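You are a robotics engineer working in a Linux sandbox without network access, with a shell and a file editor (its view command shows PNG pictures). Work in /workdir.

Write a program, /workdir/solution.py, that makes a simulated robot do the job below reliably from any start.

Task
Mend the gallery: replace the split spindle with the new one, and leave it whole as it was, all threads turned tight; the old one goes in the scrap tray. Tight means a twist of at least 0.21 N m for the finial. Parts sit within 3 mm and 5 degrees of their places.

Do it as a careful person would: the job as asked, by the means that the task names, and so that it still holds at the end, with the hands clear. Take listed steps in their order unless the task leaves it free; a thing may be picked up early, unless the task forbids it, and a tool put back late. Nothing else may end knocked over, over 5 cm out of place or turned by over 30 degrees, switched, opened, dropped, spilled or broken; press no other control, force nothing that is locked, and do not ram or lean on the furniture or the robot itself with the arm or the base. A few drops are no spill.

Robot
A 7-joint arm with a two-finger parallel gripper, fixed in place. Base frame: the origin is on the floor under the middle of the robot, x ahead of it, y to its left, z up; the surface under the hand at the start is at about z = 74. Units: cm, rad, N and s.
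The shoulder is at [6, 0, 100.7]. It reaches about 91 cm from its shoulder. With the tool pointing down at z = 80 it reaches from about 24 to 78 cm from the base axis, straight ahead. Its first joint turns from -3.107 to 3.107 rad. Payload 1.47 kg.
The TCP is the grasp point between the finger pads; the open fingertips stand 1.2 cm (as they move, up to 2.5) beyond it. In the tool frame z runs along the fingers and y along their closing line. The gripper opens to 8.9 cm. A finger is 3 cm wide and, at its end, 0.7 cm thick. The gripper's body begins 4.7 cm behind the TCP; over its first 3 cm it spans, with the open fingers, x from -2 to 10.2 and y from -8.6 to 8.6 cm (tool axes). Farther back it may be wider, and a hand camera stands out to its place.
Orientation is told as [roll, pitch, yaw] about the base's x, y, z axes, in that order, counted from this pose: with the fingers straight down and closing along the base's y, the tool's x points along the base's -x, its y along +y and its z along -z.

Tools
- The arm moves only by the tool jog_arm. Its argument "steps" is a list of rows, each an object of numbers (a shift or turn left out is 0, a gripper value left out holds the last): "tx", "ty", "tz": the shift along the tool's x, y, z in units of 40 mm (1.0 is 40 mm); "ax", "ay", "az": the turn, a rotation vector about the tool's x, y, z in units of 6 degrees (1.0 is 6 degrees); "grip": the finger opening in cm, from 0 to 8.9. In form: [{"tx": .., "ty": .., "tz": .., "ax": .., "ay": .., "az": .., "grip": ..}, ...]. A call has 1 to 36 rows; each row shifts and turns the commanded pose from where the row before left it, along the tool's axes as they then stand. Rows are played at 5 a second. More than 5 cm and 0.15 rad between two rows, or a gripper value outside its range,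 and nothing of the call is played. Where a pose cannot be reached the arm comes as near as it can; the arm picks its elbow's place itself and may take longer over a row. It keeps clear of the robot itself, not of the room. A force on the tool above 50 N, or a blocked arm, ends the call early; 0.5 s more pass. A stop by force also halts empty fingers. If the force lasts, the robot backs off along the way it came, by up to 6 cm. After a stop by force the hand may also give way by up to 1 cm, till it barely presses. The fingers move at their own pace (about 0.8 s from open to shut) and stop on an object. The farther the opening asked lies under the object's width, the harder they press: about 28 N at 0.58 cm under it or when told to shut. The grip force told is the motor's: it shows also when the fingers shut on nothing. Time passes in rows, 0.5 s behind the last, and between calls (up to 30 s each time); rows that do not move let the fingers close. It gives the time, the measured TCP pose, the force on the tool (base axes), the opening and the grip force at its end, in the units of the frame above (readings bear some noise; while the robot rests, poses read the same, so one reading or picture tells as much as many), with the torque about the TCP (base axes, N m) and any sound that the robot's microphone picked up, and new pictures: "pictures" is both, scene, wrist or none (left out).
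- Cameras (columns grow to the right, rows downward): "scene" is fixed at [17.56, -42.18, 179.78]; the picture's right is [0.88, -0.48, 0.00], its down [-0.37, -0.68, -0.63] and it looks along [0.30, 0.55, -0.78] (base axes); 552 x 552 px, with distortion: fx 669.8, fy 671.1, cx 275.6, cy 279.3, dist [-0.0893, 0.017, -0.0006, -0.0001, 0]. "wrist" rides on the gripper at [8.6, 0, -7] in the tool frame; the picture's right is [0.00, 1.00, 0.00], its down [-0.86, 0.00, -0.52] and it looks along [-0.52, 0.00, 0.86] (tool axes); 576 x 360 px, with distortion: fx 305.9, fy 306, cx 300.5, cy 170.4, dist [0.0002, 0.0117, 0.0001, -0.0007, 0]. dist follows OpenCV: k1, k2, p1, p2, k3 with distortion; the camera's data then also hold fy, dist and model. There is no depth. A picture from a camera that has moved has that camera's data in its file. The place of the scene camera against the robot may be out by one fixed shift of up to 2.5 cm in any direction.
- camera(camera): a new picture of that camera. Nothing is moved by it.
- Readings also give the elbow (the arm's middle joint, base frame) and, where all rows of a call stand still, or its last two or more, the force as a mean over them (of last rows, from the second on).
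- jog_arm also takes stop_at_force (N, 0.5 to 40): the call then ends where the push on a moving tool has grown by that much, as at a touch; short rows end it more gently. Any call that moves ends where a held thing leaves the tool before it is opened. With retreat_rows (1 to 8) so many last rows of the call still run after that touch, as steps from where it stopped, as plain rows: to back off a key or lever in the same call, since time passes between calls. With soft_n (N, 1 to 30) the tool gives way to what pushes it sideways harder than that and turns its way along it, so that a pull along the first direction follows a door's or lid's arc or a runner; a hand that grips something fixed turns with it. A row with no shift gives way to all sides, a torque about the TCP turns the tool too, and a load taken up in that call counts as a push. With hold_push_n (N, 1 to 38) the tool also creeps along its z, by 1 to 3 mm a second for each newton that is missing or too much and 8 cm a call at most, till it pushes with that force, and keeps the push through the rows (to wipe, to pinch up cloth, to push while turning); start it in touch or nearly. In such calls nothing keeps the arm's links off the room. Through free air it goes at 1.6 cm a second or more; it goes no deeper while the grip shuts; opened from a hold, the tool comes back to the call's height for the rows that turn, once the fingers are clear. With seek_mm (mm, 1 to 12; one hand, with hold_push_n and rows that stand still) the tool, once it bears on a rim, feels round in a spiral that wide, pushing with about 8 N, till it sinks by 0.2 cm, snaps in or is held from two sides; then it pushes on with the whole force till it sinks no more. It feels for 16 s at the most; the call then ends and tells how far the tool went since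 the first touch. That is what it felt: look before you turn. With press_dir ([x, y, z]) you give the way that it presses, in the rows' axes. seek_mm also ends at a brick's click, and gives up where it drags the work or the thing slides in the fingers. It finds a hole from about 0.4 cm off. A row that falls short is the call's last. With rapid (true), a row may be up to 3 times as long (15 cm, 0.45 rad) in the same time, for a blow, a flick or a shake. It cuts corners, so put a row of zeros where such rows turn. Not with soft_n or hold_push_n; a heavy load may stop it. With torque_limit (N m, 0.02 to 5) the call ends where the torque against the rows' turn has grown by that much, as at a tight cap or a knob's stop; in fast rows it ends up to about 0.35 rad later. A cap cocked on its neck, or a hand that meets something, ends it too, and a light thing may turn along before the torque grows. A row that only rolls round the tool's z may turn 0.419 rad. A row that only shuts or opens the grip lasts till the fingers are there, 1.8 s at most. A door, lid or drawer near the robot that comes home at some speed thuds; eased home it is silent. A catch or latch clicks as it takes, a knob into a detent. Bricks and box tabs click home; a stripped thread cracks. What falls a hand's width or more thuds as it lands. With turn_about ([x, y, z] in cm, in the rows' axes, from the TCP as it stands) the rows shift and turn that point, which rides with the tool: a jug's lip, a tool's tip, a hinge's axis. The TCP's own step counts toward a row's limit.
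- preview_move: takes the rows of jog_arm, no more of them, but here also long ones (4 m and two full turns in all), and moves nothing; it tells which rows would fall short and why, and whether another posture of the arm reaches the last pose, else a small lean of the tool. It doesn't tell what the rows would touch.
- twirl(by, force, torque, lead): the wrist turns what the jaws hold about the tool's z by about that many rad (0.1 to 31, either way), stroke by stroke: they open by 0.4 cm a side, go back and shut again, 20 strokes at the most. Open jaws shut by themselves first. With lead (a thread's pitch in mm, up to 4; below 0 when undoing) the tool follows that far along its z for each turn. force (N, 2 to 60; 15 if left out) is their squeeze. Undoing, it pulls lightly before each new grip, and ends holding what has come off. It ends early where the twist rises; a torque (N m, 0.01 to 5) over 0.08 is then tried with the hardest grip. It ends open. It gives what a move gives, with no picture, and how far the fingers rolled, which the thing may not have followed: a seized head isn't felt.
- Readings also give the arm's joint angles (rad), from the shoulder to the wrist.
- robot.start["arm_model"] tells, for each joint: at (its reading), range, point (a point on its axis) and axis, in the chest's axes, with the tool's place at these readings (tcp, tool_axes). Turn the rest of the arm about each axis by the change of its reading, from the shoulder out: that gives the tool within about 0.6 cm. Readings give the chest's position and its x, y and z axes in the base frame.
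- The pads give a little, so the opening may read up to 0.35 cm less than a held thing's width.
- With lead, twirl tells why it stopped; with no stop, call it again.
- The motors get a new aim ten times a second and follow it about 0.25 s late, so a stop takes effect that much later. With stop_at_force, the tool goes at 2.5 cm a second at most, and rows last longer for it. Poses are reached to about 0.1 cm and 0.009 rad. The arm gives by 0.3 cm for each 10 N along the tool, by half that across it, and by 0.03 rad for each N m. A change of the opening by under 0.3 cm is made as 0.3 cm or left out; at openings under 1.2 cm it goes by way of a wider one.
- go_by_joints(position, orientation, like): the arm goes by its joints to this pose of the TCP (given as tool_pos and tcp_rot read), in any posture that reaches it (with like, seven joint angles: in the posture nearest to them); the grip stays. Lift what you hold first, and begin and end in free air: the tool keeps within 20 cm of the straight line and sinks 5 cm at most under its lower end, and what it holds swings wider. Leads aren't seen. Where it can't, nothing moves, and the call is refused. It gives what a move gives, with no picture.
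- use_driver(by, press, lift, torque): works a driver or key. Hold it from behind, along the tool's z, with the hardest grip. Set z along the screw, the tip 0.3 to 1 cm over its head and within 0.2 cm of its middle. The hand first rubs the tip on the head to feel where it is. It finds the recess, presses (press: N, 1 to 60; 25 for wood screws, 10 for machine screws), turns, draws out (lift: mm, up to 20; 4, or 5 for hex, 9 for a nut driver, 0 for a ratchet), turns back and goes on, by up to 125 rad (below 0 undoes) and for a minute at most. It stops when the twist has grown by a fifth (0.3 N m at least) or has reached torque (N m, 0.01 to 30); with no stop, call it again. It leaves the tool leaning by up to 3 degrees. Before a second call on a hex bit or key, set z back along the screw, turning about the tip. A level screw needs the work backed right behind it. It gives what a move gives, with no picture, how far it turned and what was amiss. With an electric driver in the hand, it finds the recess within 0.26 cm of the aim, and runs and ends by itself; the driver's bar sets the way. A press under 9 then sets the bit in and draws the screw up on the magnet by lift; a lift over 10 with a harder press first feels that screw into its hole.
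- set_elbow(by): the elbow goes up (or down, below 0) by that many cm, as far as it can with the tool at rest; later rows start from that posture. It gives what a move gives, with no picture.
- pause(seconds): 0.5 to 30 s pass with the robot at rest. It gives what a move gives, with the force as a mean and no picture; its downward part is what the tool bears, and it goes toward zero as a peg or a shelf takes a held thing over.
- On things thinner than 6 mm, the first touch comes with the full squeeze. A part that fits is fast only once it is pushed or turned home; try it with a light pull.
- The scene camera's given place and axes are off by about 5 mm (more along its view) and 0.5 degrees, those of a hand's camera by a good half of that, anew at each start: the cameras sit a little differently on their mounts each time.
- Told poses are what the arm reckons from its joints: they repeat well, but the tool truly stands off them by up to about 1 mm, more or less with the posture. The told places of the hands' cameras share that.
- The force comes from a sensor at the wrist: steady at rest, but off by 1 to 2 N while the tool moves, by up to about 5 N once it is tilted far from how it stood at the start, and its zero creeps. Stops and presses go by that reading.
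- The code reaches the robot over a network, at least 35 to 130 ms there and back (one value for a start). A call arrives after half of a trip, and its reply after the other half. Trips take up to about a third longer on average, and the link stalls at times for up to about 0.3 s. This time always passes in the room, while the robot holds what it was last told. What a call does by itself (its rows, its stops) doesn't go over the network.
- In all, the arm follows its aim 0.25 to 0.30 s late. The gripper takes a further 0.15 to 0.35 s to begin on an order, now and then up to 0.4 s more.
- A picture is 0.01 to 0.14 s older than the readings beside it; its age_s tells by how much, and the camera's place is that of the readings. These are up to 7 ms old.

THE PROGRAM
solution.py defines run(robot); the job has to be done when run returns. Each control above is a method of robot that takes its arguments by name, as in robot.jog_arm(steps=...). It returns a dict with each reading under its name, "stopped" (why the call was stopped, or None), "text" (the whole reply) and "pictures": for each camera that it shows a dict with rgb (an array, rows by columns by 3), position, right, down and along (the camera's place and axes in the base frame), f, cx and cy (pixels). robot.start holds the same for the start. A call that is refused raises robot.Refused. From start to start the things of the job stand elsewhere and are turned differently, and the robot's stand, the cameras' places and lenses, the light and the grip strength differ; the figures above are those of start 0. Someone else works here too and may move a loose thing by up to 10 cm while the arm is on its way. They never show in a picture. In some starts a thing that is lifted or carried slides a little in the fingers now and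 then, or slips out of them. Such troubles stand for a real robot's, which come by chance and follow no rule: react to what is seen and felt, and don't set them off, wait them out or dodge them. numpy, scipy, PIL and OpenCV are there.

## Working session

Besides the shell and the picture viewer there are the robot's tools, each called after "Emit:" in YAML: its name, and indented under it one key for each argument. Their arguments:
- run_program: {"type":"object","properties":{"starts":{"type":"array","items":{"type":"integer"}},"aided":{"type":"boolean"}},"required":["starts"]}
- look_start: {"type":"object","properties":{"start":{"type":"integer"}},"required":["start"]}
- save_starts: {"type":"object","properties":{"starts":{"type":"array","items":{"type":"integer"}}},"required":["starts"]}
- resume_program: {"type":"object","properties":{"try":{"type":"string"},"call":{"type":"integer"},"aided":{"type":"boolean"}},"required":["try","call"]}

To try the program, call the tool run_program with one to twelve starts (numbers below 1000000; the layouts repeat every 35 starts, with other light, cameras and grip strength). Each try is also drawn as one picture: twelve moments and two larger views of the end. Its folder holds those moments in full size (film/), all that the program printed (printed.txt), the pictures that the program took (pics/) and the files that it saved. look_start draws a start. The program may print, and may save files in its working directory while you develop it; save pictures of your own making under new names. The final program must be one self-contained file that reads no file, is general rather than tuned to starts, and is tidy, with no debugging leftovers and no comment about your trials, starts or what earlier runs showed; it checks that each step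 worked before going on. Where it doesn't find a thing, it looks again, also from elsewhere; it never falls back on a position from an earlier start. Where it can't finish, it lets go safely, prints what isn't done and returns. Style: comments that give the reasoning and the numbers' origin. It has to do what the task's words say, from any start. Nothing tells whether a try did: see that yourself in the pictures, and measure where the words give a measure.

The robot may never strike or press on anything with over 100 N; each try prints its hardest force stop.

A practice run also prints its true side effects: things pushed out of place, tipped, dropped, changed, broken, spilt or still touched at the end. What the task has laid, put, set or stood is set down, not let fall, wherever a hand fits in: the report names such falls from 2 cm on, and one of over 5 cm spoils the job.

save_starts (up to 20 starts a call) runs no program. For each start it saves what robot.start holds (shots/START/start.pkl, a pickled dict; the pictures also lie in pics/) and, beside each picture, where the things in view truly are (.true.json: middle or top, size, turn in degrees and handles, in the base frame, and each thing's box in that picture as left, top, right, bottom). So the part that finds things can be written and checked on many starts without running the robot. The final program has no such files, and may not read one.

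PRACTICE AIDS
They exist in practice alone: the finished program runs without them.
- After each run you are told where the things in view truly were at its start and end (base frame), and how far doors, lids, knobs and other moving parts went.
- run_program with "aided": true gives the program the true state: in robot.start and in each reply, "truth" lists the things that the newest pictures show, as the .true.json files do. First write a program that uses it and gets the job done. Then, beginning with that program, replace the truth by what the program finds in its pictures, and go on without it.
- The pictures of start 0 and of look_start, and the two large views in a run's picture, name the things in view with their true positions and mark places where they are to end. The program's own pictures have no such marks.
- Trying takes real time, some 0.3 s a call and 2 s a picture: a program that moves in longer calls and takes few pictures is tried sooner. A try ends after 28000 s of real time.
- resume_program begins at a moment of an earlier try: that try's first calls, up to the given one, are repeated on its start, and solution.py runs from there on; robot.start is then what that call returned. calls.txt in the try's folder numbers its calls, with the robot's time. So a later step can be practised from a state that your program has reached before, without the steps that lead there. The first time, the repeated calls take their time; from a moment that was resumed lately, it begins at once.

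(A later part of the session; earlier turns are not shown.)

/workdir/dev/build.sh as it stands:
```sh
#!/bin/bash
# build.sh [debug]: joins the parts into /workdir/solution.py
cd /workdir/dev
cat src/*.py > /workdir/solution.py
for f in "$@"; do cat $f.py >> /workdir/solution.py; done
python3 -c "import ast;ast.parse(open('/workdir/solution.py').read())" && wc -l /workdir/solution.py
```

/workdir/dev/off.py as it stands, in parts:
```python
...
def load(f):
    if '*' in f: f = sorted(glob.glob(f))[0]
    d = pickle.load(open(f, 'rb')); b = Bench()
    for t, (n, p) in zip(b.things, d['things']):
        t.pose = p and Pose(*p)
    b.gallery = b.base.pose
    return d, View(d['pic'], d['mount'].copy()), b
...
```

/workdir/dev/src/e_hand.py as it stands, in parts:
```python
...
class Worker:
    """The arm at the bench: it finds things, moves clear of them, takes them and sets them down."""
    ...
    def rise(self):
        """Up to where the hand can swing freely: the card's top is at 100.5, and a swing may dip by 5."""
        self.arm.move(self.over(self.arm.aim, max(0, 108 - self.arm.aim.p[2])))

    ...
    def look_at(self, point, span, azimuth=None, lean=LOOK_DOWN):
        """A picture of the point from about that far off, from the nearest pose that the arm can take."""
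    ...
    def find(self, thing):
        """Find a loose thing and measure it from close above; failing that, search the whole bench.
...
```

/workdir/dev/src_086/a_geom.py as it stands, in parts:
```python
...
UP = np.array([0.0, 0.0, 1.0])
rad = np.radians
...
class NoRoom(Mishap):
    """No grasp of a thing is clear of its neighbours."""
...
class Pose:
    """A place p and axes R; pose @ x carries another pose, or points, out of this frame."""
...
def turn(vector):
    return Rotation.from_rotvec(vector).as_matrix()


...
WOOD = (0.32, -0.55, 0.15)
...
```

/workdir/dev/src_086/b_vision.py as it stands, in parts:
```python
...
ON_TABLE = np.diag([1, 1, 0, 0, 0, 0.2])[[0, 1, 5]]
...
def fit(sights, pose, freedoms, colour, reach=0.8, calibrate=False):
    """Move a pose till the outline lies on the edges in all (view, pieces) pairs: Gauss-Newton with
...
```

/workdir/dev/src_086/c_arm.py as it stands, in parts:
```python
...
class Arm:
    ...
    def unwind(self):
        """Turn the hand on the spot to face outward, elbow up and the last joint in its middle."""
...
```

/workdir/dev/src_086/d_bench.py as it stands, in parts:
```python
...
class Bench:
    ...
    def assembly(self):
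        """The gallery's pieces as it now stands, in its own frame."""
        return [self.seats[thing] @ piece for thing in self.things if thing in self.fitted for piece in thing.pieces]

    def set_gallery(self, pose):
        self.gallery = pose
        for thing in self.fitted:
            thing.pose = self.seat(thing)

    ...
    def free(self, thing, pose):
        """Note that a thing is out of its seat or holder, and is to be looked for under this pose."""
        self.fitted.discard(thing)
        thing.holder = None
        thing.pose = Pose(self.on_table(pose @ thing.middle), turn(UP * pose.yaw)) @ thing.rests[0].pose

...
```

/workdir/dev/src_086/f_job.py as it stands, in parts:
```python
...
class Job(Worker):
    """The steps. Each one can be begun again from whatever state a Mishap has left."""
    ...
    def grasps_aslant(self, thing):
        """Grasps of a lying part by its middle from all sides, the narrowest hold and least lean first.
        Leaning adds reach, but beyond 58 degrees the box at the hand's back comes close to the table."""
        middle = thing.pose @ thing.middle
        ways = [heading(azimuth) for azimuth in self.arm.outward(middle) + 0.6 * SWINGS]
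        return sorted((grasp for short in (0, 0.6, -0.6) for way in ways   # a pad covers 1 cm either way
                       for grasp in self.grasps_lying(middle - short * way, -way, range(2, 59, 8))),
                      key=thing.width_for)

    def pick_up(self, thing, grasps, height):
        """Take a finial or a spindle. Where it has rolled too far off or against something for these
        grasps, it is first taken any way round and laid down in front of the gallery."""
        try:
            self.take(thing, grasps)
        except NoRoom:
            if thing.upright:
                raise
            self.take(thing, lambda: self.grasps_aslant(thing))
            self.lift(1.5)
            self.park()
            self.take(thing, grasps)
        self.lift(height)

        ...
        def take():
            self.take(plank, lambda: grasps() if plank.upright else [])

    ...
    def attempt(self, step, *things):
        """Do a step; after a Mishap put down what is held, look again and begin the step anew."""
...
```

```bash
cd /workdir/dev; python3 - <<'E'
p='src/f_job.py'; s=open(p).read()
s=s.replace('''            if thing.upright:
                raise
            self.take(thing, lambda: self.grasps_aslant(thing))''','''            if thing.holder or thing in self.bench.fitted:
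                raise
            self.take(thing, lambda: self.grasps_aslant(thing))''')
s=s.replace('''"""Grasps of a lying part by its middle from all sides''','''"""Grasps of a loose part by its middle from all sides''')
s=s.replace('''Where it has rolled too far off or against something for these
        grasps, it is first taken any way round and laid down in front of the gallery."""''','''Where it has got too far off or too close to something for
        these grasps, it is first taken any way round and put down in front of the gallery."""''')
open(p,'w').write(s)
E
./build.sh; time python3 cover3.py | grep -A8 -E "^(top|capp|fini)"
```

```text
1469 /workdir/solution.py
top rail 960 {'drag': 472, 'direct': 488} max time 0.3
capping 640 {'direct': 615, 'drag': 23, 'FAIL': 2} max time 0.6
    (32, 'FAIL', [14.8, -19.9], 7, 29, np.float64(2.8), 0.6)
    (32, 'FAIL', [11.1, -24.9], 2, 25, np.float64(8.9), 0.6)
finial 640 {'direct': 640} max time 0.6
real	0m54.101s
user	1m44.092s
sys	0m0.680s
```

```bash
cd /workdir/dev; cat > t_fin.py <<'E'

_START = int(_os.getcwd().split('start')[-1])
if _START // 1000 == 220:
    _take = Worker.take; _DONE = set(); _rng = np.random.default_rng(_START)
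    def _take2(self, thing, grasps):
        if thing in self.bench.finials and thing not in self.bench.fitted and id(thing) not in _DONE:
            _DONE.add(id(thing)); self.find(thing); raise NoRoom('forced')
        return _take(self, thing, grasps)
    Worker.take = _take2
    _asl = Job.grasps_aslant
    def _asl2(self, thing):
        g = _asl(self, thing); k = _rng.permutation(len(g)); return [g[i] for i in k]
    Job.grasps_aslant = _asl2
    def _fin_test(self):
        b = self.bench; self.attempt(self.survey)
        for f in b.finials: self.attempt(self.remove, f)
        for f in b.finials: self.attempt(self.screw_on, f)
        self.attempt(self.inspect); print('finished')
    Job.do = _fin_test
E
./build.sh debug t_fin
```

```text
1623 /workdir/solution.py
```

Emit:
run_program:
  starts: [157,220005,220006,220012]
  aided: true

```text
start 157: the program ran to its end; ended at 847 s after 474 calls; force stops 0; side effects: none; picture: runs/087_start157/film.png
truly, at the start (base frame, cm): spindle middle [48.0, 31.0, 78.5], turned -90.0 degrees; spindle middle [48.0, 26.0, 78.5], turned -90.0 degrees; spindle middle [48.0, 21.0, 78.5], turned -90.0 degrees; spindle middle [39.8, 51.4, 78.7], turned -108.0 degrees; spindle middle [48.0, 11.0, 78.5], turned -90.0 degrees; top rail middle [48.0, 21.0, 82.0], turned -90.0 degrees; capping middle [48.0, 21.0, 83.2], turned -90.0 degrees; finial middle [48.0, 36.0, 85.7], turned -90.0 degrees; finial middle [48.0, 6.0, 85.7], turned -90.0 degrees; split spindle middle [48.0, 16.0, 78.5], turned -90.0 degrees; scrap tray top [52.0, -9.0, 74.4], turned -90.0 degrees; spindle block middle [39.8, 51.4, 75.2], turned -103.0 degrees
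truly, at the end (base frame, cm): spindle middle [48.0, 31.0, 78.5], turned -90.0 degrees; spindle middle [48.0, 26.0, 78.5], turned -90.0 degrees; spindle middle [48.0, 21.0, 78.5], turned -90.0 degrees; spindle middle [48.0, 16.0, 78.5], turned -164.0 degrees; spindle middle [48.0, 11.0, 78.5], turned -90.0 degrees; top rail middle [47.9, 20.9, 82.0], turned -90.0 degrees; capping middle [48.0, 21.0, 83.2], turned -90.0 degrees; finial middle [48.0, 36.0, 85.7], turned 30.0 degrees; finial middle [48.0, 6.0, 85.7], turned 31.0 degrees; split spindle middle [50.5, -8.9, 75.3], turned -86.0 degrees; scrap tray top [52.1, -9.0, 74.4], turned -90.0 degrees; spindle block middle [39.8, 51.4, 75.2], turned -103.0 degrees; scrap tray middle [52.1, -9.0, 75.7], turned -90.0 degrees; leaflet middle [78.8, 29.7, 87.3], turned -107.0 degrees
TEXT 135 288.300 ['stopped in row 9: the held thing left the tool; the commanded pose is now the measured one']
Mishap: the capping has slipped out of the fingers.

start 220005: the program ran to its end; ended at 649 s after 356 calls; force stops 0; side effects: none; picture: runs/087_start220005/film.png
truly, at the start (base frame, cm): spindle middle [58.0, 36.0, 78.5], turned -90.0 degrees; spindle middle [58.0, 31.0, 78.5], turned -90.0 degrees; spindle middle [58.0, 26.0, 78.5], turned -90.0 degrees; spindle middle [63.8, 51.3, 78.7], turned -71.0 degrees; spindle middle [58.0, 16.0, 78.5], turned -90.0 degrees; top rail middle [58.0, 26.0, 82.0], turned -90.0 degrees; capping middle [58.0, 26.0, 83.2], turned -90.0 degrees; finial middle [58.0, 41.0, 85.7], turned -90.0 degrees; finial middle [58.0, 11.0, 85.7], turned -90.0 degrees; split spindle middle [58.0, 21.0, 78.5], turned -90.0 degrees; scrap tray top [62.0, -4.0,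 74.4], turned -90.0 degrees; scrap tray middle [62.0, -4.0, 75.7], turned -90.0 degrees
truly, at the end (base frame, cm): spindle middle [58.0, 36.0, 78.5], turned -90.0 degrees; spindle middle [58.0, 31.0, 78.5], turned -90.0 degrees; spindle middle [58.0, 26.0, 78.5], turned -90.0 degrees; spindle middle [63.8, 51.3, 78.7], turned -71.0 degrees; spindle middle [58.0, 16.0, 78.5], turned -90.0 degrees; capping middle [58.0, 26.0, 83.2], turned -90.0 degrees; finial middle [58.0, 41.0, 85.7], turned 99.0 degrees; finial middle [58.0, 11.0, 85.7], turned -11.0 degrees; split spindle middle [58.0, 21.0, 78.5], turned -90.0 degrees; scrap tray top [62.0, -4.0, 74.4], turned -90.0 degrees; spindle block middle [63.8, 51.3, 75.2], turned -66.0 degrees; scrap tray middle [62.0, -4.0, 75.7], turned -90.0 degrees; leaflet middle [84.4, 17.5, 87.3], turned -91.0 degrees
finished

start 220006: the program ran to its end; ended at 663 s after 350 calls; force stops 0; side effects: none; picture: runs/087_start220006/film.png
truly, at the start (base frame, cm): spindle middle [53.0, 36.0, 78.5], turned -90.0 degrees; spindle middle [53.0, 31.0, 78.5], turned -90.0 degrees; spindle middle [53.0, 26.0, 78.5], turned -90.0 degrees; spindle middle [45.9, 52.4, 78.7], turned -57.0 degrees; spindle middle [53.0, 16.0, 78.5], turned -90.0 degrees; top rail middle [53.0, 26.0, 82.0], turned -90.0 degrees; capping middle [53.0, 26.0, 83.2], turned -90.0 degrees; finial middle [53.0, 41.0, 85.7], turned -90.0 degrees; finial middle [53.0, 11.0, 85.7], turned -90.0 degrees; split spindle middle [53.0, 21.0, 78.5], turned -90.0 degrees; scrap tray top [57.0, -4.0, 74.4], turned -90.0 degrees; scrap tray middle [57.0, -4.0, 75.7], turned -90.0 degrees
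truly, at the end (base frame, cm): spindle middle [53.0, 36.0, 78.5], turned -90.0 degrees; spindle middle [53.0, 31.0, 78.5], turned -90.0 degrees; spindle middle [53.0, 26.0, 78.5], turned -90.0 degrees; spindle middle [45.9, 52.4, 78.7], turned -57.0 degrees; spindle middle [53.0, 16.0, 78.5], turned -90.0 degrees; top rail middle [53.0, 26.0, 82.0], turned -90.0 degrees; capping middle [53.0, 26.0, 83.2], turned -90.0 degrees; finial middle [53.0, 41.0, 85.7], turned 29.0 degrees; finial middle [53.0, 11.0, 85.7], turned 16.0 degrees; split spindle middle [53.0, 21.0, 78.5], turned -90.0 degrees; scrap tray top [57.0, -4.0, 74.4], turned -90.0 degrees; spindle block middle [45.9, 52.4, 75.2], turned -52.0 degrees; scrap tray middle [57.0, -4.0, 75.7], turned -90.0 degrees; leaflet middle [81.0, 29.1, 87.3], turned -75.0 degrees
finished

start 220012: the program ran to its end; ended at 891 s after 451 calls; force stops 0; side effects: none; picture: runs/087_start220012/film.png
truly, at the start (base frame, cm): spindle middle [73.5, -1.4, 78.5], turned -135.0 degrees; spindle middle [70.0, -4.9, 78.5], turned -135.0 degrees; spindle middle [66.5, -8.5, 78.5], turned -135.0 degrees; spindle middle [86.5, 3.5, 78.7], turned -140.0 degrees; spindle middle [59.4, -15.5, 78.5], turned -135.0 degrees; top rail middle [66.5, -8.5, 82.0], turned -135.0 degrees; capping middle [66.5, -8.5, 83.2], turned -135.0 degrees; finial middle [77.1, 2.1, 85.7], turned -135.0 degrees; finial middle [55.9, -19.1, 85.7], turned -135.0 degrees; split spindle middle [62.9, -12.0, 78.5], turned -135.0 degrees; scrap tray top [48.1, -32.5, 74.4], turned -135.0 degrees; scrap tray middle [48.1, -32.5, 75.7], turned -135.0 degrees
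truly, at the end (base frame, cm): spindle middle [73.5, -1.4, 78.5], turned -135.0 degrees; spindle middle [70.0, -4.9, 78.5], turned -135.0 degrees; spindle middle [66.5, -8.5, 78.5], turned -135.0 degrees; spindle middle [86.5, 3.5, 78.7], turned -140.0 degrees; spindle middle [59.4, -15.5, 78.5], turned -135.0 degrees; capping middle [66.5, -8.5, 83.2], turned -135.0 degrees; finial middle [77.1, 2.1, 85.7], turned -107.0 degrees; finial middle [55.9, -19.1, 85.7], turned 77.0 degrees; split spindle middle [62.9, -12.0, 78.5], turned -135.0 degrees; scrap tray top [48.1, -32.5, 74.4], turned -135.0 degrees; spindle block middle [86.5, 3.5, 75.2], turned -135.0 degrees; scrap tray middle [48.1, -32.5, 75.7], turned -135.0 degrees
TEXT 188 423.400 ['out of reach, approached as far as the arm can: row 7 (row 7: joint 1, 5 at its end (1 is at the shoulder); short by 0.2 cm and 0.122 rad)']
TEXT 189 424.700 ['out of reach, approached as far as the arm can: row 1 (row 1: joint 1, 5 at its end (1 is at the shoulder); short by 0.5 cm and 0.105 rad)']
TEXT 191 426.600 ['out of reach, approached as far as the arm can: row 1 (row 1: joint 1, 5 at its end (1 is at the shoulder); short by 0.1 cm and 0.122 rad)']
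TEXT 192 427.400 ['out of reach, approached as far as the arm can: row 1 (row 1: joint 1, 5 at its end (1 is at the shoulder); short by 0.5 cm and 0.105 rad)']
Mishap: the arm could not reach a pose.
finished
```

```bash
cd /workdir/runs; grep -E "DRAG|MISHAP|TWIST|UNWIND" 087_start157/log.txt 087_start2200*/log.txt; echo; grep -n -E "^  #(17[5-9]|18[0-9]|19[0-9]|20[0-5]) |^>|GRIPPED" 087_start220012/log.txt | awk -F: '$1>215 && $1<300' | cut -c1-230 | head -70
```

```text
087_start157/log.txt:UNWIND None
087_start157/log.txt:MISHAP 136 289.100 the capping has slipped out of the fingers [47.95 21.07 88.43]
087_start157/log.txt:UNWIND None
087_start157/log.txt:UNWIND None
087_start157/log.txt:TWIST 0.293 -0.022 38.000 31.000
087_start157/log.txt:TWIST 0.310 -0.011 50.000 30.000
087_start157/log.txt:UNWIND None
087_start220005/log.txt:UNWIND None
087_start220005/log.txt:MISHAP 128 279.500 forced [44.98 -2.83 87.08]
087_start220005/log.txt:UNWIND None
087_start220005/log.txt:TWIST 0.310 -0.000 -2.000 -11.000
087_start220005/log.txt:MISHAP 245 468.400 forced [43.45 40.35 86.86]
087_start220005/log.txt:TWIST 0.290 -0.011 117.000 99.000
087_start220005/log.txt:UNWIND None
087_start220006/log.txt:UNWIND None
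087_start220006/log.txt:UNWIND None
087_start220006/log.txt:MISHAP 130 295.700 forced [41.81 -3.2  87.26]
087_start220006/log.txt:TWIST 0.313 -0.017 16.000 16.000
087_start220006/log.txt:MISHAP 243 479.800 forced [34.8  39.98 86.87]
087_start220006/log.txt:TWIST 0.290 -0.025 43.000 29.000
087_start220006/log.txt:UNWIND None
087_start220012/log.txt:UNWIND None
087_start220012/log.txt:MISHAP 166 387.000 forced [ 36.44 -20.43  87.09]
087_start220012/log.txt:UNWIND None
087_start220012/log.txt:UNWIND None
087_start220012/log.txt:MISHAP 192 427.400 the arm could not reach a pose [ 37.22 -21.51 107.93]
087_start220012/log.txt:UNWIND None
087_start220012/log.txt:TWIST 0.280 -0.028 84.000 77.000
087_start220012/log.txt:MISHAP 294 593.000 forced [59.97 17.29 86.89]
087_start220012/log.txt:TWIST 0.330 -0.057 -101.000 -107.000
087_start220012/log.txt:UNWIND None

216:> spot finial 169 389.400
221:> spot finial 172 394.600
225:  #175 jog_arm 1  397.600 [37.98, -20.76, 80.06] F [0.8, 3.6, -0.7] M [-0.4, 0.07, -0.19] gap 4.550 0.000 q [-0.6, 0.0, 0.3, 2.7, -1.8, 0.7, 2.6] 
226:  #176 jog_arm 3  398.800 [37.98, -20.76, 80.04] F [0.7, 3.4, -0.7] M [-0.38, 0.06, -0.17] gap 4.550 0.000 q [-0.6, 0.0, 0.3, 2.7, -1.8, 0.7, 2.6] 
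227:  #177 jog_arm 1  399.600 [37.97, -20.74, 79.93] F [0.7, 4.0, -0.8] M [-0.45, 0.06, -0.21] gap 4.550 0.000 q [-0.6, 0.0, 0.3, 2.7, -1.8, 0.7, 2.7] 
228:  #178 jog_arm 6 {'stop_at_force': 5} 401.400 [37.98, -20.82, 76.98] F [0.5, 3.6, -0.4] M [-0.39, 0.06, -0.16] gap 4.550 0.200 q [-0.6, 0.2, 0.3, 2.7, -1.9, 0.8, 2.8] 
229:  #179 jog_arm 3  402.600 [37.99, -20.82, 76.97] F [0.3, 3.7, -0.6] M [-0.41, 0.03, -0.13] gap 4.550 0.200 q [-0.6, 0.2, 0.3, 2.7, -1.9, 0.8, 2.8] 
230:  #180 jog_arm 1  404.600 [37.99, -20.82, 76.98] F [0.8, 3.6, -0.4] M [-0.41, 0.07, -0.19] gap 2.750 25.800 q [-0.6, 0.2, 0.3, 2.7, -1.9, 0.8, 2.8] 
231:GRIPPED finial 50 ([38.2, -21.4, 76.0], -162.0, 0)
232:> lift 180 404.600
233:  #181 jog_arm 4 {'stop_at_force': 7} 406.000 [37.97, -20.78, 78.42] F [0.2, 3.4, -0.8] M [-0.38, 0.01, -0.12] gap 2.750 26.200 q [-0.6, 0.1, 0.3, 2.7, -1.8, 0.8, 2.7] 
235:> park 181 406.000
236:  #182 jog_arm 16  411.300 [37.51, -21.54, 82.44] F [2.4, 1.0, 0.4] M [-0.12, 0.33, -0.1] gap 2.730 26.500 q [-2.3, 0.9, 1.1, 2.4, -2.7, -0.3, 1.2] 
237:  #183 jog_arm 9 {'stop_at_force': 3.0} 413.700 [37.58, -21.41, 78.45] F [1.7, 1.6, 0.4] M [-0.16, 0.27, -0.18] gap 2.730 25.800 q [-2.2, 1.0, 1.0, 2.4, -2.8, -0.2, 1.1] 
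238:> sink 183 413.700
239:  #184 jog_arm 16 {'stop_at_force': 2.5} 416.200 [37.54, -21.52, 77.0] F [2.0, 1.1, 1.5] M [-0.16, 0.37, -0.14] gap 2.730 26.800 q [-2.2, 1.0, 1.0, 2.4, -2.8, -0.2, 1.1] ["stopped in row 10: the force on the tool changed by as
241:> let_go 184 416.200
242:  #185 jog_arm 1  417.700 [37.55, -21.52, 77.0] F [2.0, 1.6, 1.2] M [-0.18, 0.36, -0.17] gap 4.360 0.100 q [-2.2, 1.0, 1.0, 2.4, -2.8, -0.2, 1.1] 
243:  #186 jog_arm 3  418.900 [37.59, -21.46, 82.48] F [2.5, 1.9, 0.3] M [-0.19, 0.32, -0.17] gap 4.360 0.000 q [-2.3, 0.8, 1.1, 2.4, -2.6, -0.3, 1.0] 
244:> take finial 186 418.900
245:> find finial 186 418.900
246:  #187 jog_arm 9  421.300 [37.46, -21.42, 108.0] F [2.4, 1.6, 0.3] M [-0.16, 0.3, -0.17] gap 4.360 0.000 q [-3.0, 0.4, 2.0, 2.1, -2.6, -0.9, 1.7] 
248:  #188 jog_arm 10  423.400 [37.3, -21.46, 107.97] F [1.0, 0.8, 0.3] M [-0.11, 0.16, -0.07] gap 4.360 0.100 q [-3.1, 0.1, 2.4, 1.8, -3.1, -1.1, 2.7] ['out of reach, approached as far as the arm can: row 7 (row 7: joint 1, 5 at 
250:  #189 jog_arm 11  424.700 [37.32, -21.48, 107.94] F [1.4, 0.7, 0.1] M [-0.1, 0.21, -0.06] gap 8.890 0.000 q [-3.1, 0.1, 2.4, 1.8, -3.1, -1.1, 2.7] ['out of reach, approached as far as the arm can: row 1 (row 1: joint 1, 5 at 
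252:  #190 jog_arm 1  425.700 [37.21, -21.51, 107.94] F [0.9, 0.6, 0.2] M [-0.08, 0.15, -0.05] gap 8.890 0.000 q [-3.1, 0.1, 2.4, 1.8, -3.1, -1.1, 2.7] 
254:  #191 jog_arm 4  426.600 [37.22, -21.51, 107.93] F [0.9, 0.6, 0.2] M [-0.07, 0.16, -0.05] gap 8.890 0.100 q [-3.1, 0.1, 2.4, 1.8, -3.1, -1.1, 2.7] ['out of reach, approached as far as the arm can: row 1 (row 1: joint 1, 5 at 
256:  #192 jog_arm 11  427.400 [37.22, -21.51, 107.93] F [1.0, 0.6, 0.1] M [-0.07, 0.16, -0.05] gap 8.890 0.000 q [-3.1, 0.1, 2.4, 1.8, -3.1, -1.1, 2.7] ['out of reach, approached as far as the arm can: row 1 (row 1: joint 1, 5 at
260:> screw_on finial 192 427.400
261:> take finial 192 427.400
262:> find finial 192 427.400
263:  #193 jog_arm 1  428.400 [36.98, -21.47, 107.96] F [0.8, 1.2, 0.0] M [-0.16, 0.13, -0.09] gap 8.890 0.000 q [-3.1, 0.1, 2.4, 1.8, -3.1, -1.1, 2.7] 
265:  #194 go_by_joints 0  434.700 [37.0, -21.49, 107.94] F [0.4, 0.2, 0.4] M [-0.03, 0.07, 0.0] gap 8.890 0.100 q [-0.6, -0.3, 0.0, 2.1, -0.0, 1.4, 0.0] 
266:  #195 jog_arm 12  437.800 [36.58, -20.23, 87.22] F [0.8, 1.3, 0.3] M [-0.17, 0.13, -0.1] gap 8.890 0.100 q [-0.6, -0.4, 0.0, 2.9, 0.0, 0.3, 0.0] 
267:  #196 jog_arm 3  439.000 [36.6, -20.24, 87.25] F [0.9, 1.3, 0.2] M [-0.18, 0.14, -0.1] gap 8.890 0.200 q [-0.6, -0.4, 0.0, 2.9, 0.0, 0.3, 0.0] 
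268:  #197 picture v009_on_pick_up__take2_take_find_look_down_on
269:> spot finial 197 439.000
271:  #198 jog_arm 8  441.400 [38.15, -21.48, 82.2] F [0.4, 0.7, 0.6] M [-0.11, 0.06, 0.0] gap 4.490 0.000 q [-0.6, -0.0, -0.0, 2.5, 0.0, 0.6, -0.0] 
272:  #199 jog_arm 3  442.600 [38.15, -21.48, 82.23] F [0.4, 0.6, 0.4] M [-0.09, 0.06, 0.0] gap 4.490 0.100 q [-0.6, -0.0, -0.0, 2.5, 0.0, 0.6, -0.0] 
273:  #200 picture v010__test_screw_on_pick_up__take2_take_stays
274:> spot finial 200 442.600
276:  #201 jog_arm 1  443.500 [38.24, -21.55, 79.76] F [-0.2, 0.5, 0.3] M [-0.07, -0.04, 0.0] gap 4.490 0.000 q [-0.6, 0.1, -0.0, 2.5, 0.0, 0.5, -0.0] 
277:  #202 jog_arm 3  444.700 [38.23, -21.54, 79.78] F [0.1, 0.6, 0.0] M [-0.09, 0.01, 0.0] gap 4.490 0.000 q [-0.6, 0.1, -0.0, 2.5, 0.0, 0.5, -0.0] 
278:  #203 jog_arm 1  445.500 [38.22, -21.46, 79.8] F [0.1, 0.1, 0.2] M [0.0, 0.01, 0.0] gap 4.490 0.000 q [-0.6, 0.0, -0.0, 2.5, 0.0, 0.5, -0.0] 
279:  #204 jog_arm 3  446.700 [38.21, -21.47, 79.79] F [-0.1, 0.5, 0.3] M [-0.07, -0.02, 0.0] gap 4.490 0.000 q [-0.6, 0.0, -0.0, 2.5, 0.0, 0.5, -0.0] 
280:  #205 jog_arm 1  447.600 [38.24, -21.53, 79.77] F [0.0, 0.5, -0.3] M [-0.07, 0.0, 0.0] gap 4.490 0.100 q [-0.6, 0.1, -0.0, 2.5, -0.0, 0.6, 0.0] 
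284:GRIPPED finial 0 ([38.1, -21.4, 76.0], -68.0, 0)
285:> lift 208 452.600
288:> sound 209 454.000
290:> sink 210 460.200
```

```bash
cd /workdir/dev; cat > t_157.py <<'E'

def _resume157(self):
    b = self.bench
    self.rise(); self.arm.unwind()
    b.split = b.spindles[3]; b.seats[b.spare] = b.seats[b.split]; b.fitted.discard(b.split); b.fitted.add(b.spare); b.spare.holder = None
    for t in (b.rail, b.capping, *b.finials): b.fitted.discard(t)
    b.set_gallery(Pose((48, 21, 74), turn(UP * -np.pi / 2)))
    views = [self.look_at(b.gallery @ (0, -5, 0), 44, self.across)]
    for place, span, swing, lean in (((24, -4, 0), 38, 0, 31), ((-22, -2, 0), 38, 0, 38), ((0, -1, 9), 24, 0, 31), ((6, 0, 9), 24, 90, 0), ((-6, 0, 9), 24, -90, 0)):
        views.append(self.look_at(b.gallery @ place, span, self.across + rad(swing), rad(lean)))
    b.set_gallery(fit([(v, b.assembly()) for v in views], b.gallery, ON_TABLE, WOOD, calibrate=True))
    for t, p in ((b.capping, (6, -18, 0)), (b.finials[0], (29, -11, 0)), (b.finials[1], (-17, -11, 0)), (b.rail, (12.8, -5.9, 0))):
        b.free(t, b.gallery @ Pose(p))
    for t in (b.tray, b.block, b.capping, *b.finials): self.find(t)
    # bare table under where the planks lie was charted in the survey
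    b.bare |= (abs(b.cells[..., 1] + 13) < 9) & (b.cells[..., 0] > -14) & (b.cells[..., 0] < 33)
    for step, *things in ((self.put_on, b.rail), (self.put_on, b.capping), (self.screw_on, b.finials[0]), (self.screw_on, b.finials[1]), (self.inspect,)):
        self.attempt(step, *things)
    print('finished')
Job.do = _resume157
E
./build.sh debug t_157
```

```text
1624 /workdir/solution.py
```

Emit:
resume_program:
  try: "086_start157"
  call: 225
  aided: true

```text
start 157: the program ran to its end; ended at 947 s after 286 calls; force stops 0; side effects: none; picture: runs/088_start157/film.png
truly, at the start (base frame, cm): spindle middle [48.0, 31.0, 78.5], turned -90.0 degrees; spindle middle [48.0, 26.0, 78.5], turned -90.0 degrees; spindle middle [48.0, 21.0, 78.5], turned -90.0 degrees; spindle middle [39.8, 51.4, 78.7], turned -108.0 degrees; spindle middle [48.0, 11.0, 78.5], turned -90.0 degrees; top rail middle [48.0, 21.0, 82.0], turned -90.0 degrees; capping middle [48.0, 21.0, 83.2], turned -90.0 degrees; finial middle [48.0, 36.0, 85.7], turned -90.0 degrees; finial middle [48.0, 6.0, 85.7], turned -90.0 degrees; split spindle middle [48.0, 16.0, 78.5], turned -90.0 degrees; scrap tray top [52.0, -9.0, 74.4], turned -90.0 degrees; spindle block middle [39.8, 51.4, 75.2], turned -103.0 degrees
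truly, at the end (base frame, cm): spindle middle [48.0, 31.0, 78.5], turned -90.0 degrees; spindle middle [48.0, 26.0, 78.5], turned -90.0 degrees; spindle middle [48.0, 21.0, 78.5], turned -90.0 degrees; spindle middle [48.0, 16.0, 78.5], turned -164.0 degrees; spindle middle [48.0, 11.0, 78.5], turned -90.0 degrees; top rail middle [48.0, 21.0, 82.0], turned -90.0 degrees; capping middle [48.0, 21.1, 83.2], turned -90.0 degrees; finial middle [48.0, 36.0, 85.7], turned 52.0 degrees; finial middle [48.0, 6.0, 85.7], turned 52.0 degrees; split spindle middle [50.2, -9.0, 75.3], turned -90.0 degrees; scrap tray top [52.1, -9.0, 74.4], turned -90.0 degrees; spindle block middle [39.8, 51.4, 75.2], turned -103.0 degrees; scrap tray middle [52.1, -9.0, 75.7], turned -90.0 degrees; leaflet middle [78.8, 29.7, 87.3], turned -107.0 degrees
TEXT 221 834.400 ['the tool went since the first touch: [0.0, -0.01, -0.04]']
finished
```

```bash
cd /workdir/runs; grep -E "DRAG|MISHAP|TWIST|SPOT top|GALLERY|WORKIN" 088_start157/log.txt | cut -c1-200; grep -n -B6 -A3 "^DRAG" 088_start157/log.txt | cut -c1-220
```

```text
SPOT top rail [42.   8.2 74.6] err [-0.1 -0.   0. ] yaw -90.000 (-90.0, 0) agree 1.000
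MISHAP 62 538.900 the hand cannot get at the top rail [40.76  8.23 90.54]
DRAG [38.88 16.06 82.68] [38.91 12.06 74.  ]
SPOT top rail [39.24 11.85 74.6 ] err [-0.16  0.05  0.  ] yaw -88.600 (-89.0, 0) agree 1.000
SPOT top rail [39.29 12.18 74.6 ] err [-0.11  0.38  0.  ] yaw -88.600 (-89.0, 0) agree 1.000
WORKIN -0.090 ([48.0, 21.0, 82.0], -90.0, 0)
WORKIN -0.120 ([48.0, 21.1, 83.2], -90.0, 0)
TWIST 0.313 0.016 52.000 52.000
TWIST 0.293 0.042 69.000 52.000
104-  #63 jog_arm 8  541.400 [42.03, 12.1, 82.88] F [-0.2, 0.0, 0.3] M [0.0, -0.02, 0.0] gap 6.000 0.100 q [1.8, -0.4, -1.5, 2.5, -0.7, 0.8, 0.8] 
105-> sink 63 541.400
106-  #64 jog_arm 31 {'stop_at_force': 2} 548.100 [42.0, 12.19, 77.3] F [-0.1, 0.3, 0.7] M [-0.06, -0.01, 0.0] gap 6.000 0.000 q [2.1, -0.4, -1.9, 2.5, -0.8, 0.6, 0.9] ["stopped in row 31: the force on the tool changed b
107-SINK 0.000 None
108-  #65 jog_arm 17 {'hold_push_n': 5} 552.200 [38.98, 16.09, 77.29] F [0.7, -0.8, 3.6] M [-0.03, -0.05, 0.03] gap 6.000 0.700 q [2.2, -0.4, -1.8, 2.6, -0.7, 0.6, 1.0] 
109-  #66 jog_arm 2  553.200 [38.88, 16.06, 82.68] F [-0.5, 0.2, 0.2] M [-0.03, -0.07, 0.0] gap 6.000 0.000 q [1.8, -0.4, -1.4, 2.6, -0.6, 0.8, 0.9] 
110:DRAG [38.88 16.06 82.68] [38.91 12.06 74.  ]
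111-> take top rail 66 553.200
112-> find top rail 66 553.200
113-  #67 jog_arm 8  555.400 [37.61, 12.02, 90.37] F [-0.4, 0.2, 0.2] M [-0.03, -0.04, -0.01] gap 8.870 0.100 q [1.2, -0.8, -0.8, 2.8, -1.1, 0.9, 1.2] 
```

View /workdir/runs/088_start157/film.png

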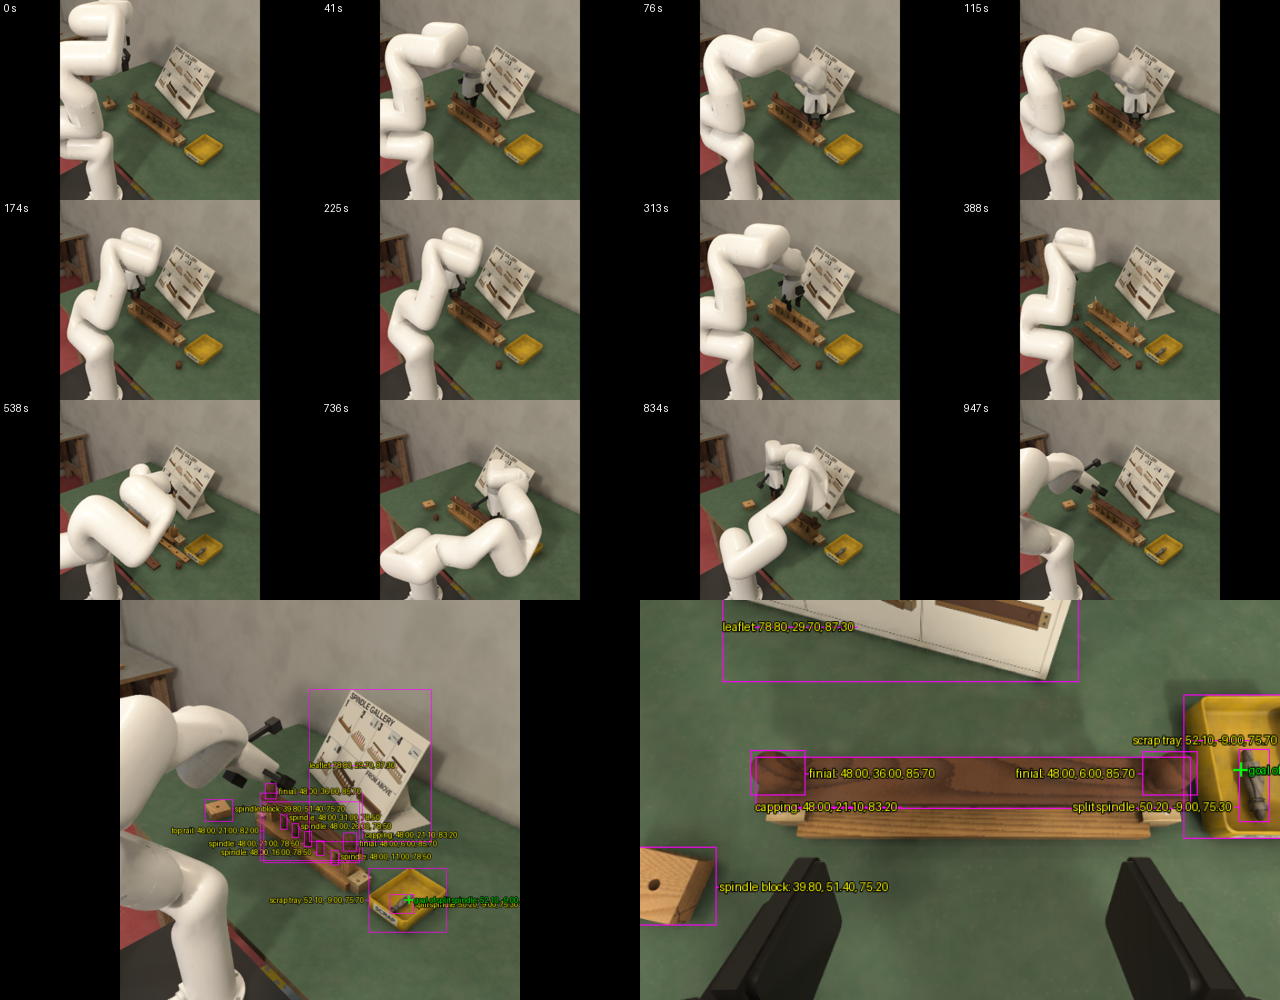

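```bash
cd /workdir/runs; grep -E "^  #[0-9]+ (jog|go_by)|^> (put_on|screw_on|inspect)|UNWIND" 088_start157/log.txt | awk 'NR%6==0 || /^>/ || /UNW/ {print}' | sed -E 's/F \[.*gap [0-9.]+ [0-9.]+//' | cut -c1-150 | head -70; python3 - <<'E'
import pickle
s=pickle.load(open('/workdir/shots/0/start.pkl','rb'))
print(s['arm_model']); print(s['elbow'])
E
```

```text
UNWIND None
  #6 jog_arm 11  455.100 [40.4, -3.0, 101.5]  q [0.2, -0.9, -0.3, 2.8, -0.3, 0.7, 0.1] 
  #15 jog_arm 16  468.900 [47.98, 18.87, 96.46]  q [0.5, -0.0, -0.1, 2.1, 0.0, 1.1, -1.2] 
  #24 jog_arm 8  486.200 [34.02, 44.11, 101.54]  q [1.3, -0.2, -0.3, 2.3, -0.1, 0.5, 0.1] 
  #33 jog_arm 8  499.100 [51.36, 44.58, 101.49]  q [1.2, 0.2, -0.5, 1.9, 0.2, 0.5, -0.1] 
  #42 jog_arm 12  511.500 [33.0, 19.07, 101.55]  q [1.0, -1.0, -0.4, 2.8, -0.5, 0.8, 0.4] 
  #51 jog_arm 12  523.800 [31.0, 15.15, 90.6]  q [1.2, -0.8, -0.6, 2.9, -0.7, 1.0, 1.1] 
> put_on top rail 59 534.900
  #66 jog_arm 2  553.200 [38.88, 16.06, 82.68]  q [1.8, -0.4, -1.4, 2.6, -0.6, 0.8, 0.9] 
  #74 jog_arm 3  564.200 [39.13, 11.78, 79.51]  q [1.8, -1.0, -1.5, 2.6, -1.2, 1.1, -0.4] 
  #80 jog_arm 1  571.900 [39.28, 11.8, 76.65]  q [1.9, -1.0, -1.7, 2.6, -1.3, 1.0, -0.4] 
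  #86 jog_arm 3  583.100 [47.97, 21.06, 88.09]  q [2.3, -0.8, -1.6, 2.1, -0.9, 1.2, -0.5] 
  #92 jog_arm 3  598.700 [47.94, 21.0, 89.54]  q [2.3, -0.8, -1.6, 2.1, -0.9, 1.2, -0.5] 
> put_on capping 92 598.700
  #99 jog_arm 1  610.900 [29.74, 15.01, 79.58]  q [1.8, -1.0, -1.4, 2.8, -1.2, 1.1, -0.2] 
  #105 jog_arm 3  618.000 [29.83, 15.11, 76.71]  q [1.8, -0.9, -1.5, 2.8, -1.3, 1.0, -0.1] 
  #111 jog_arm 1  629.600 [47.89, 21.06, 88.73]  q [2.3, -0.9, -1.6, 2.1, -0.9, 1.2, -0.4] 
> screw_on finial 116 643.200
  #124 jog_arm 3  653.800 [36.93, -7.98, 79.62]  q [1.1, -0.8, -1.5, 2.7, -1.1, 0.9, 0.8] 
  #130 jog_arm 1  661.600 [36.87, -8.01, 76.8]  q [1.2, -0.8, -1.6, 2.7, -1.2, 0.8, 0.8] 
  #136 jog_arm 3  676.000 [47.83, 6.12, 88.27]  q [1.8, -1.2, -1.4, 2.2, -1.1, 1.5, -1.7] 
  #142 jog_arm 1  683.000 [47.86, 6.0, 87.21]  q [1.8, -1.2, -1.4, 2.3, -1.2, 1.5, -1.7] 
  #148 jog_arm 1  689.000 [47.93, 6.09, 87.1]  q [1.8, -1.2, -1.4, 2.2, -1.2, 1.4, -1.7] 
  #154 jog_arm 13 {'torque_limit': 0.15} 703.000 [47.91, 5.96, 86.97]  q [1.6, -0.1, -1.5, 2.4, -0.2, 0.8, 2.7] 
  #160 jog_arm 13  716.600 [47.94, 6.08, 86.96]  q [1.8, -1.2, -1.4, 2.2, -1.2, 1.5, -1.7] 
  #166 jog_arm 13 {'torque_limit': 0.15} 729.800 [47.94, 5.94, 86.75]  q [1.7, -0.2, -1.5, 2.4, -0.2, 0.8, 2.7] 
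  #172 jog_arm 13  743.600 [47.92, 6.04, 86.64]  q [1.8, -1.2, -1.4, 2.3, -1.2, 1.5, -1.7] 
  #178 jog_arm 13 {'torque_limit': 0.15} 756.100 [47.94, 6.0, 86.54]  q [1.8, -0.8, -1.5, 2.3, -0.9, 1.1, 0.8] ['stopped in row 9: the torque grew by 
  #184 jog_arm 2  765.200 [47.99, 6.04, 86.61]  q [1.8, -1.2, -1.4, 2.2, -1.2, 1.5, -1.4] 
  #190 jog_arm 3  773.500 [48.0, 6.02, 86.56]  q [1.9, -1.2, -1.4, 2.2, -1.2, 1.5, -1.7] 
  #196 jog_arm 3  780.300 [48.04, 5.99, 92.06]  q [1.9, -1.2, -1.3, 2.2, -1.1, 1.6, -1.7] 
> screw_on finial 196 780.300
  #203 jog_arm 1  790.300 [35.82, 37.98, 79.75]  q [3.0, -0.7, -2.0, 2.1, -0.9, 0.9, 0.6] 
  #209 jog_arm 3  797.300 [35.84, 37.93, 76.72]  q [3.0, -0.8, -2.1, 2.1, -0.9, 0.9, 0.6] 
  #215 jog_arm 1  811.000 [47.87, 36.0, 88.2]  q [2.8, -1.1, -1.7, 1.8, -1.1, 1.4, -1.9] 
  #221 jog_arm 2 {'hold_push_n': 5, 'seek_mm': 5, 'press_dir': [-1.6333261059489495e-08, -6.999969229243399e-06, 0.9999999999755002]} 834.400 [48.0, 3
  #227 jog_arm 1  841.000 [47.9, 36.11, 87.14]  q [2.8, -1.1, -1.7, 1.8, -1.1, 1.4, -1.9] 
  #233 jog_arm 13  851.500 [47.88, 36.07, 87.06]  q [2.8, -1.2, -1.6, 1.8, -1.2, 1.5, -1.8] 
  #239 jog_arm 13 {'torque_limit': 0.15} 864.900 [47.97, 35.95, 86.96]  q [3.0, -0.6, -2.1, 1.8, -0.6, 1.1, 2.9] 
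  #245 jog_arm 13  879.100 [47.84, 36.11, 86.78]  q [2.8, -1.2, -1.6, 1.8, -1.2, 1.5, -1.8] 
  #251 jog_arm 13 {'torque_limit': 0.15} 892.500 [47.98, 35.95, 86.71]  q [3.0, -0.6, -2.1, 1.8, -0.6, 1.1, 2.9] 
  #257 jog_arm 13  906.100 [47.85, 36.09, 86.56]  q [2.8, -1.2, -1.6, 1.7, -1.2, 1.5, -1.8] 
  #263 jog_arm 9  917.100 [47.97, 36.05, 86.5]  q [2.8, -1.1, -1.6, 1.8, -1.2, 1.4, -0.8] 
  #269 jog_arm 3  924.900 [48.03, 36.05, 86.58]  q [2.8, -1.2, -1.6, 1.7, -1.2, 1.5, -1.8] 
  #275 jog_arm 1  931.300 [48.03, 36.04, 86.59]  q [2.8, -1.2, -1.6, 1.7, -1.2, 1.5, -1.8] 
  #281 jog_arm 3  936.900 [47.98, 35.97, 92.07]  q [2.8, -1.1, -1.5, 1.7, -1.1, 1.6, -1.7] 
> inspect 281 936.900
UNWIND None
  #285 jog_arm 3  946.900 [38.75, 20.99, 99.78]  q [0.3, -0.7, 0.4, 2.8, -0.6, 0.4, 1.2] 
{'at': [0.80372, -0.19932, -0.00332, 1.88443, -0.00227, 1.45508, -2.33543], 'range': [[-3.05433, 3.05433], [-2.02458, 2.05949], [-3.05433, 3.05433], [-0.05236, 3.15905], [-3.05433, 3.05433], [-1.65806, 3.10669], [-3.05433, 3.05433]], 'point': [[6.0, 0.0, 0.0], [6.0, 0.0, 0.0], [1.97, -4.18, 28.72], [5.56, -0.48, 29.76], [29.87, 24.57, 33.55], [29.87, 24.57, 33.55], [35.18, 30.02, 23.86]], 'axis': [[0.0, 0.0, 1.0], [-0.7199, 0.694, 0.0], [-0.1374, -0.1425, 0.9802], [-0.7177, 0.6964, 0.0007], [0.6918, 0.7131, -0.1141], [-0.7179, 0.6962, -0.0015], [0.002, -0.0001, -1.0]], 'slides': [False, False, False, False, False, False, False], 'tcp': [35.21, 30.02, 8.88], 'tool_axes': [[-1.0, 0.0054, -0.002], [0.0054, 1.0, -0.0001], [0.002, -0.0001, -1.0]]}
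[5.61, -0.5, 130.5]
```

```bash
cd /workdir/runs; python3 - <<'E'
import glob,re,ast,numpy as np,collections
rows=[]
for f in sorted(glob.glob('0[4-8]*_start*/log.txt')):
    qs=[];short=0
    for l in open(f):
        m=re.search(r' q (\[[^\]]*\])',l)
        if m and l.startswith('  #'):
            qs.append(ast.literal_eval(m.group(1))); short+= 'out of reach' in l
    if len(qs)>300:
        q=np.abs(np.array(qs)); rows.append((f.split('/')[0],len(qs),(q[:,2]>1.2).mean(),(q[:,2]>1.0).mean(),q[:,0].max(),q[:,2].max(),short))
print(len(rows))
for r in rows:
    if r[2]>0.03 or r[6]: print(r[0],r[1],*[round(float(x),2) for x in r[2:]])
E
```

```text
18
043_start104024 446 0.11 0.14 3.1 2.5 1.0
043_start105001 444 0.24 0.27 3.1 2.4 0.0
043_start108014 419 0.08 0.13 2.8 2.4 0.0
043_start110009 404 0.05 0.07 1.5 2.4 0.0
043_start32 478 0.08 0.09 2.0 2.5 0.0
043_start49 495 0.21 0.23 2.2 2.7 0.0
043_start53 409 0.06 0.1 3.1 2.0 0.0
043_start61 417 0.08 0.29 2.0 2.3 0.0
043_start62 495 0.18 0.24 2.2 2.6 0.0
048_start200000 369 0.33 0.33 3.1 2.1 4.0
054_start120 424 0.12 0.13 2.3 2.3 0.0
081_start120 471 0.05 0.08 2.9 2.1 0.0
087_start157 453 0.11 0.17 2.0 2.5 0.0
087_start220012 432 0.02 0.09 3.1 2.4 4.0
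```

```bash
cd /workdir/dev; ./build.sh; cp -r src src_089; cp ../solution.py solution_089.py; md5sum ../solution.py; awk 'length>120' ../solution.py | wc -l; grep -n -i -E "truth|pickle|open\(|debug|TODO|start [0-9]|trial" ../solution.py; python3 -m pyflakes ../solution.py 2>&1 | head; diff solution_086.py ../solution.py
```

```text
1469 /workdir/solution.py
443fa30a80d59c0bb647f6c31c1db833  ../solution.py
0
python3.13: No module named pyflakes
938,939c938,940
<         presses = [hand_at(top + aside * across, bearing(side * across), beyond=tips)
<                    for aside in (0, 0.8, -0.8) for side in (1, -1)]
---
>         # Two pads that far apart keep it from turning, so a press off its middle serves as well.
>         presses = [hand_at(top + ahead * plank.pose.R[:, 0] + aside * across, bearing(side * across), beyond=tips)
>                    for ahead in (0, 4, -4, 8, -8) for aside in (0, 0.8, -0.8) for side in (1, -1)]
942,949c943,954
<         for shift in sorted(bench.free_places(plank, (1, 1)) - middle, key=np.linalg.norm)[:300]:
<             steps = np.linspace(0, shift, 8)[1:]
<             press = next((pose for pose in presses if self.fits([pose + step for step in steps], spread, plank)), None)
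<             if press and (plank.upright or abs(shift @ across) > 2.5) \
<                     and bench.room(np.vstack([spine + step for step in steps]), plank) > 0.5 \
<                     and any(self.fits([grasp + shift], plank.width + 1.8, plank, margin=1) for grasp in grasps):
<                 break
<         else:
---
> 
>         def draws():
>             for shift in sorted(bench.free_places(plank, (1, 1)) - middle, key=np.linalg.norm)[:300]:
>                 steps = np.linspace(0, shift, 8)[1:]
>                 if (plank.upright or abs(shift @ across) > 2.5) \
>                         and bench.room(np.vstack([spine + step for step in steps]), plank) > 0.5 \
>                         and any(self.fits([grasp + shift], plank.width + 1.8, plank, margin=1) for grasp in grasps):
>                     yield from ((press, shift) for press in presses
>                                 if self.fits([press + step for step in steps], spread, plank))
> 
>         press, shift = next(draws(), (None, None))
>         if press is None:
1177c1182
<         """Grasps of a lying part by its middle from all sides, the narrowest hold and least lean first.
---
>         """Grasps of a loose part by its middle from all sides, the narrowest hold and least lean first.
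1186,1187c1191,1192
<         """Take a finial or a spindle. Where it has rolled too far off or against something for these
<         grasps, it is first taken any way round and laid down in front of the gallery."""
---
>         """Take a finial or a spindle. Where it has got too far off or too close to something for
>         these grasps, it is first taken any way round and put down in front of the gallery."""
1191c1196
<             if thing.upright:
---
>             if thing.holder or thing in self.bench.fitted:
```

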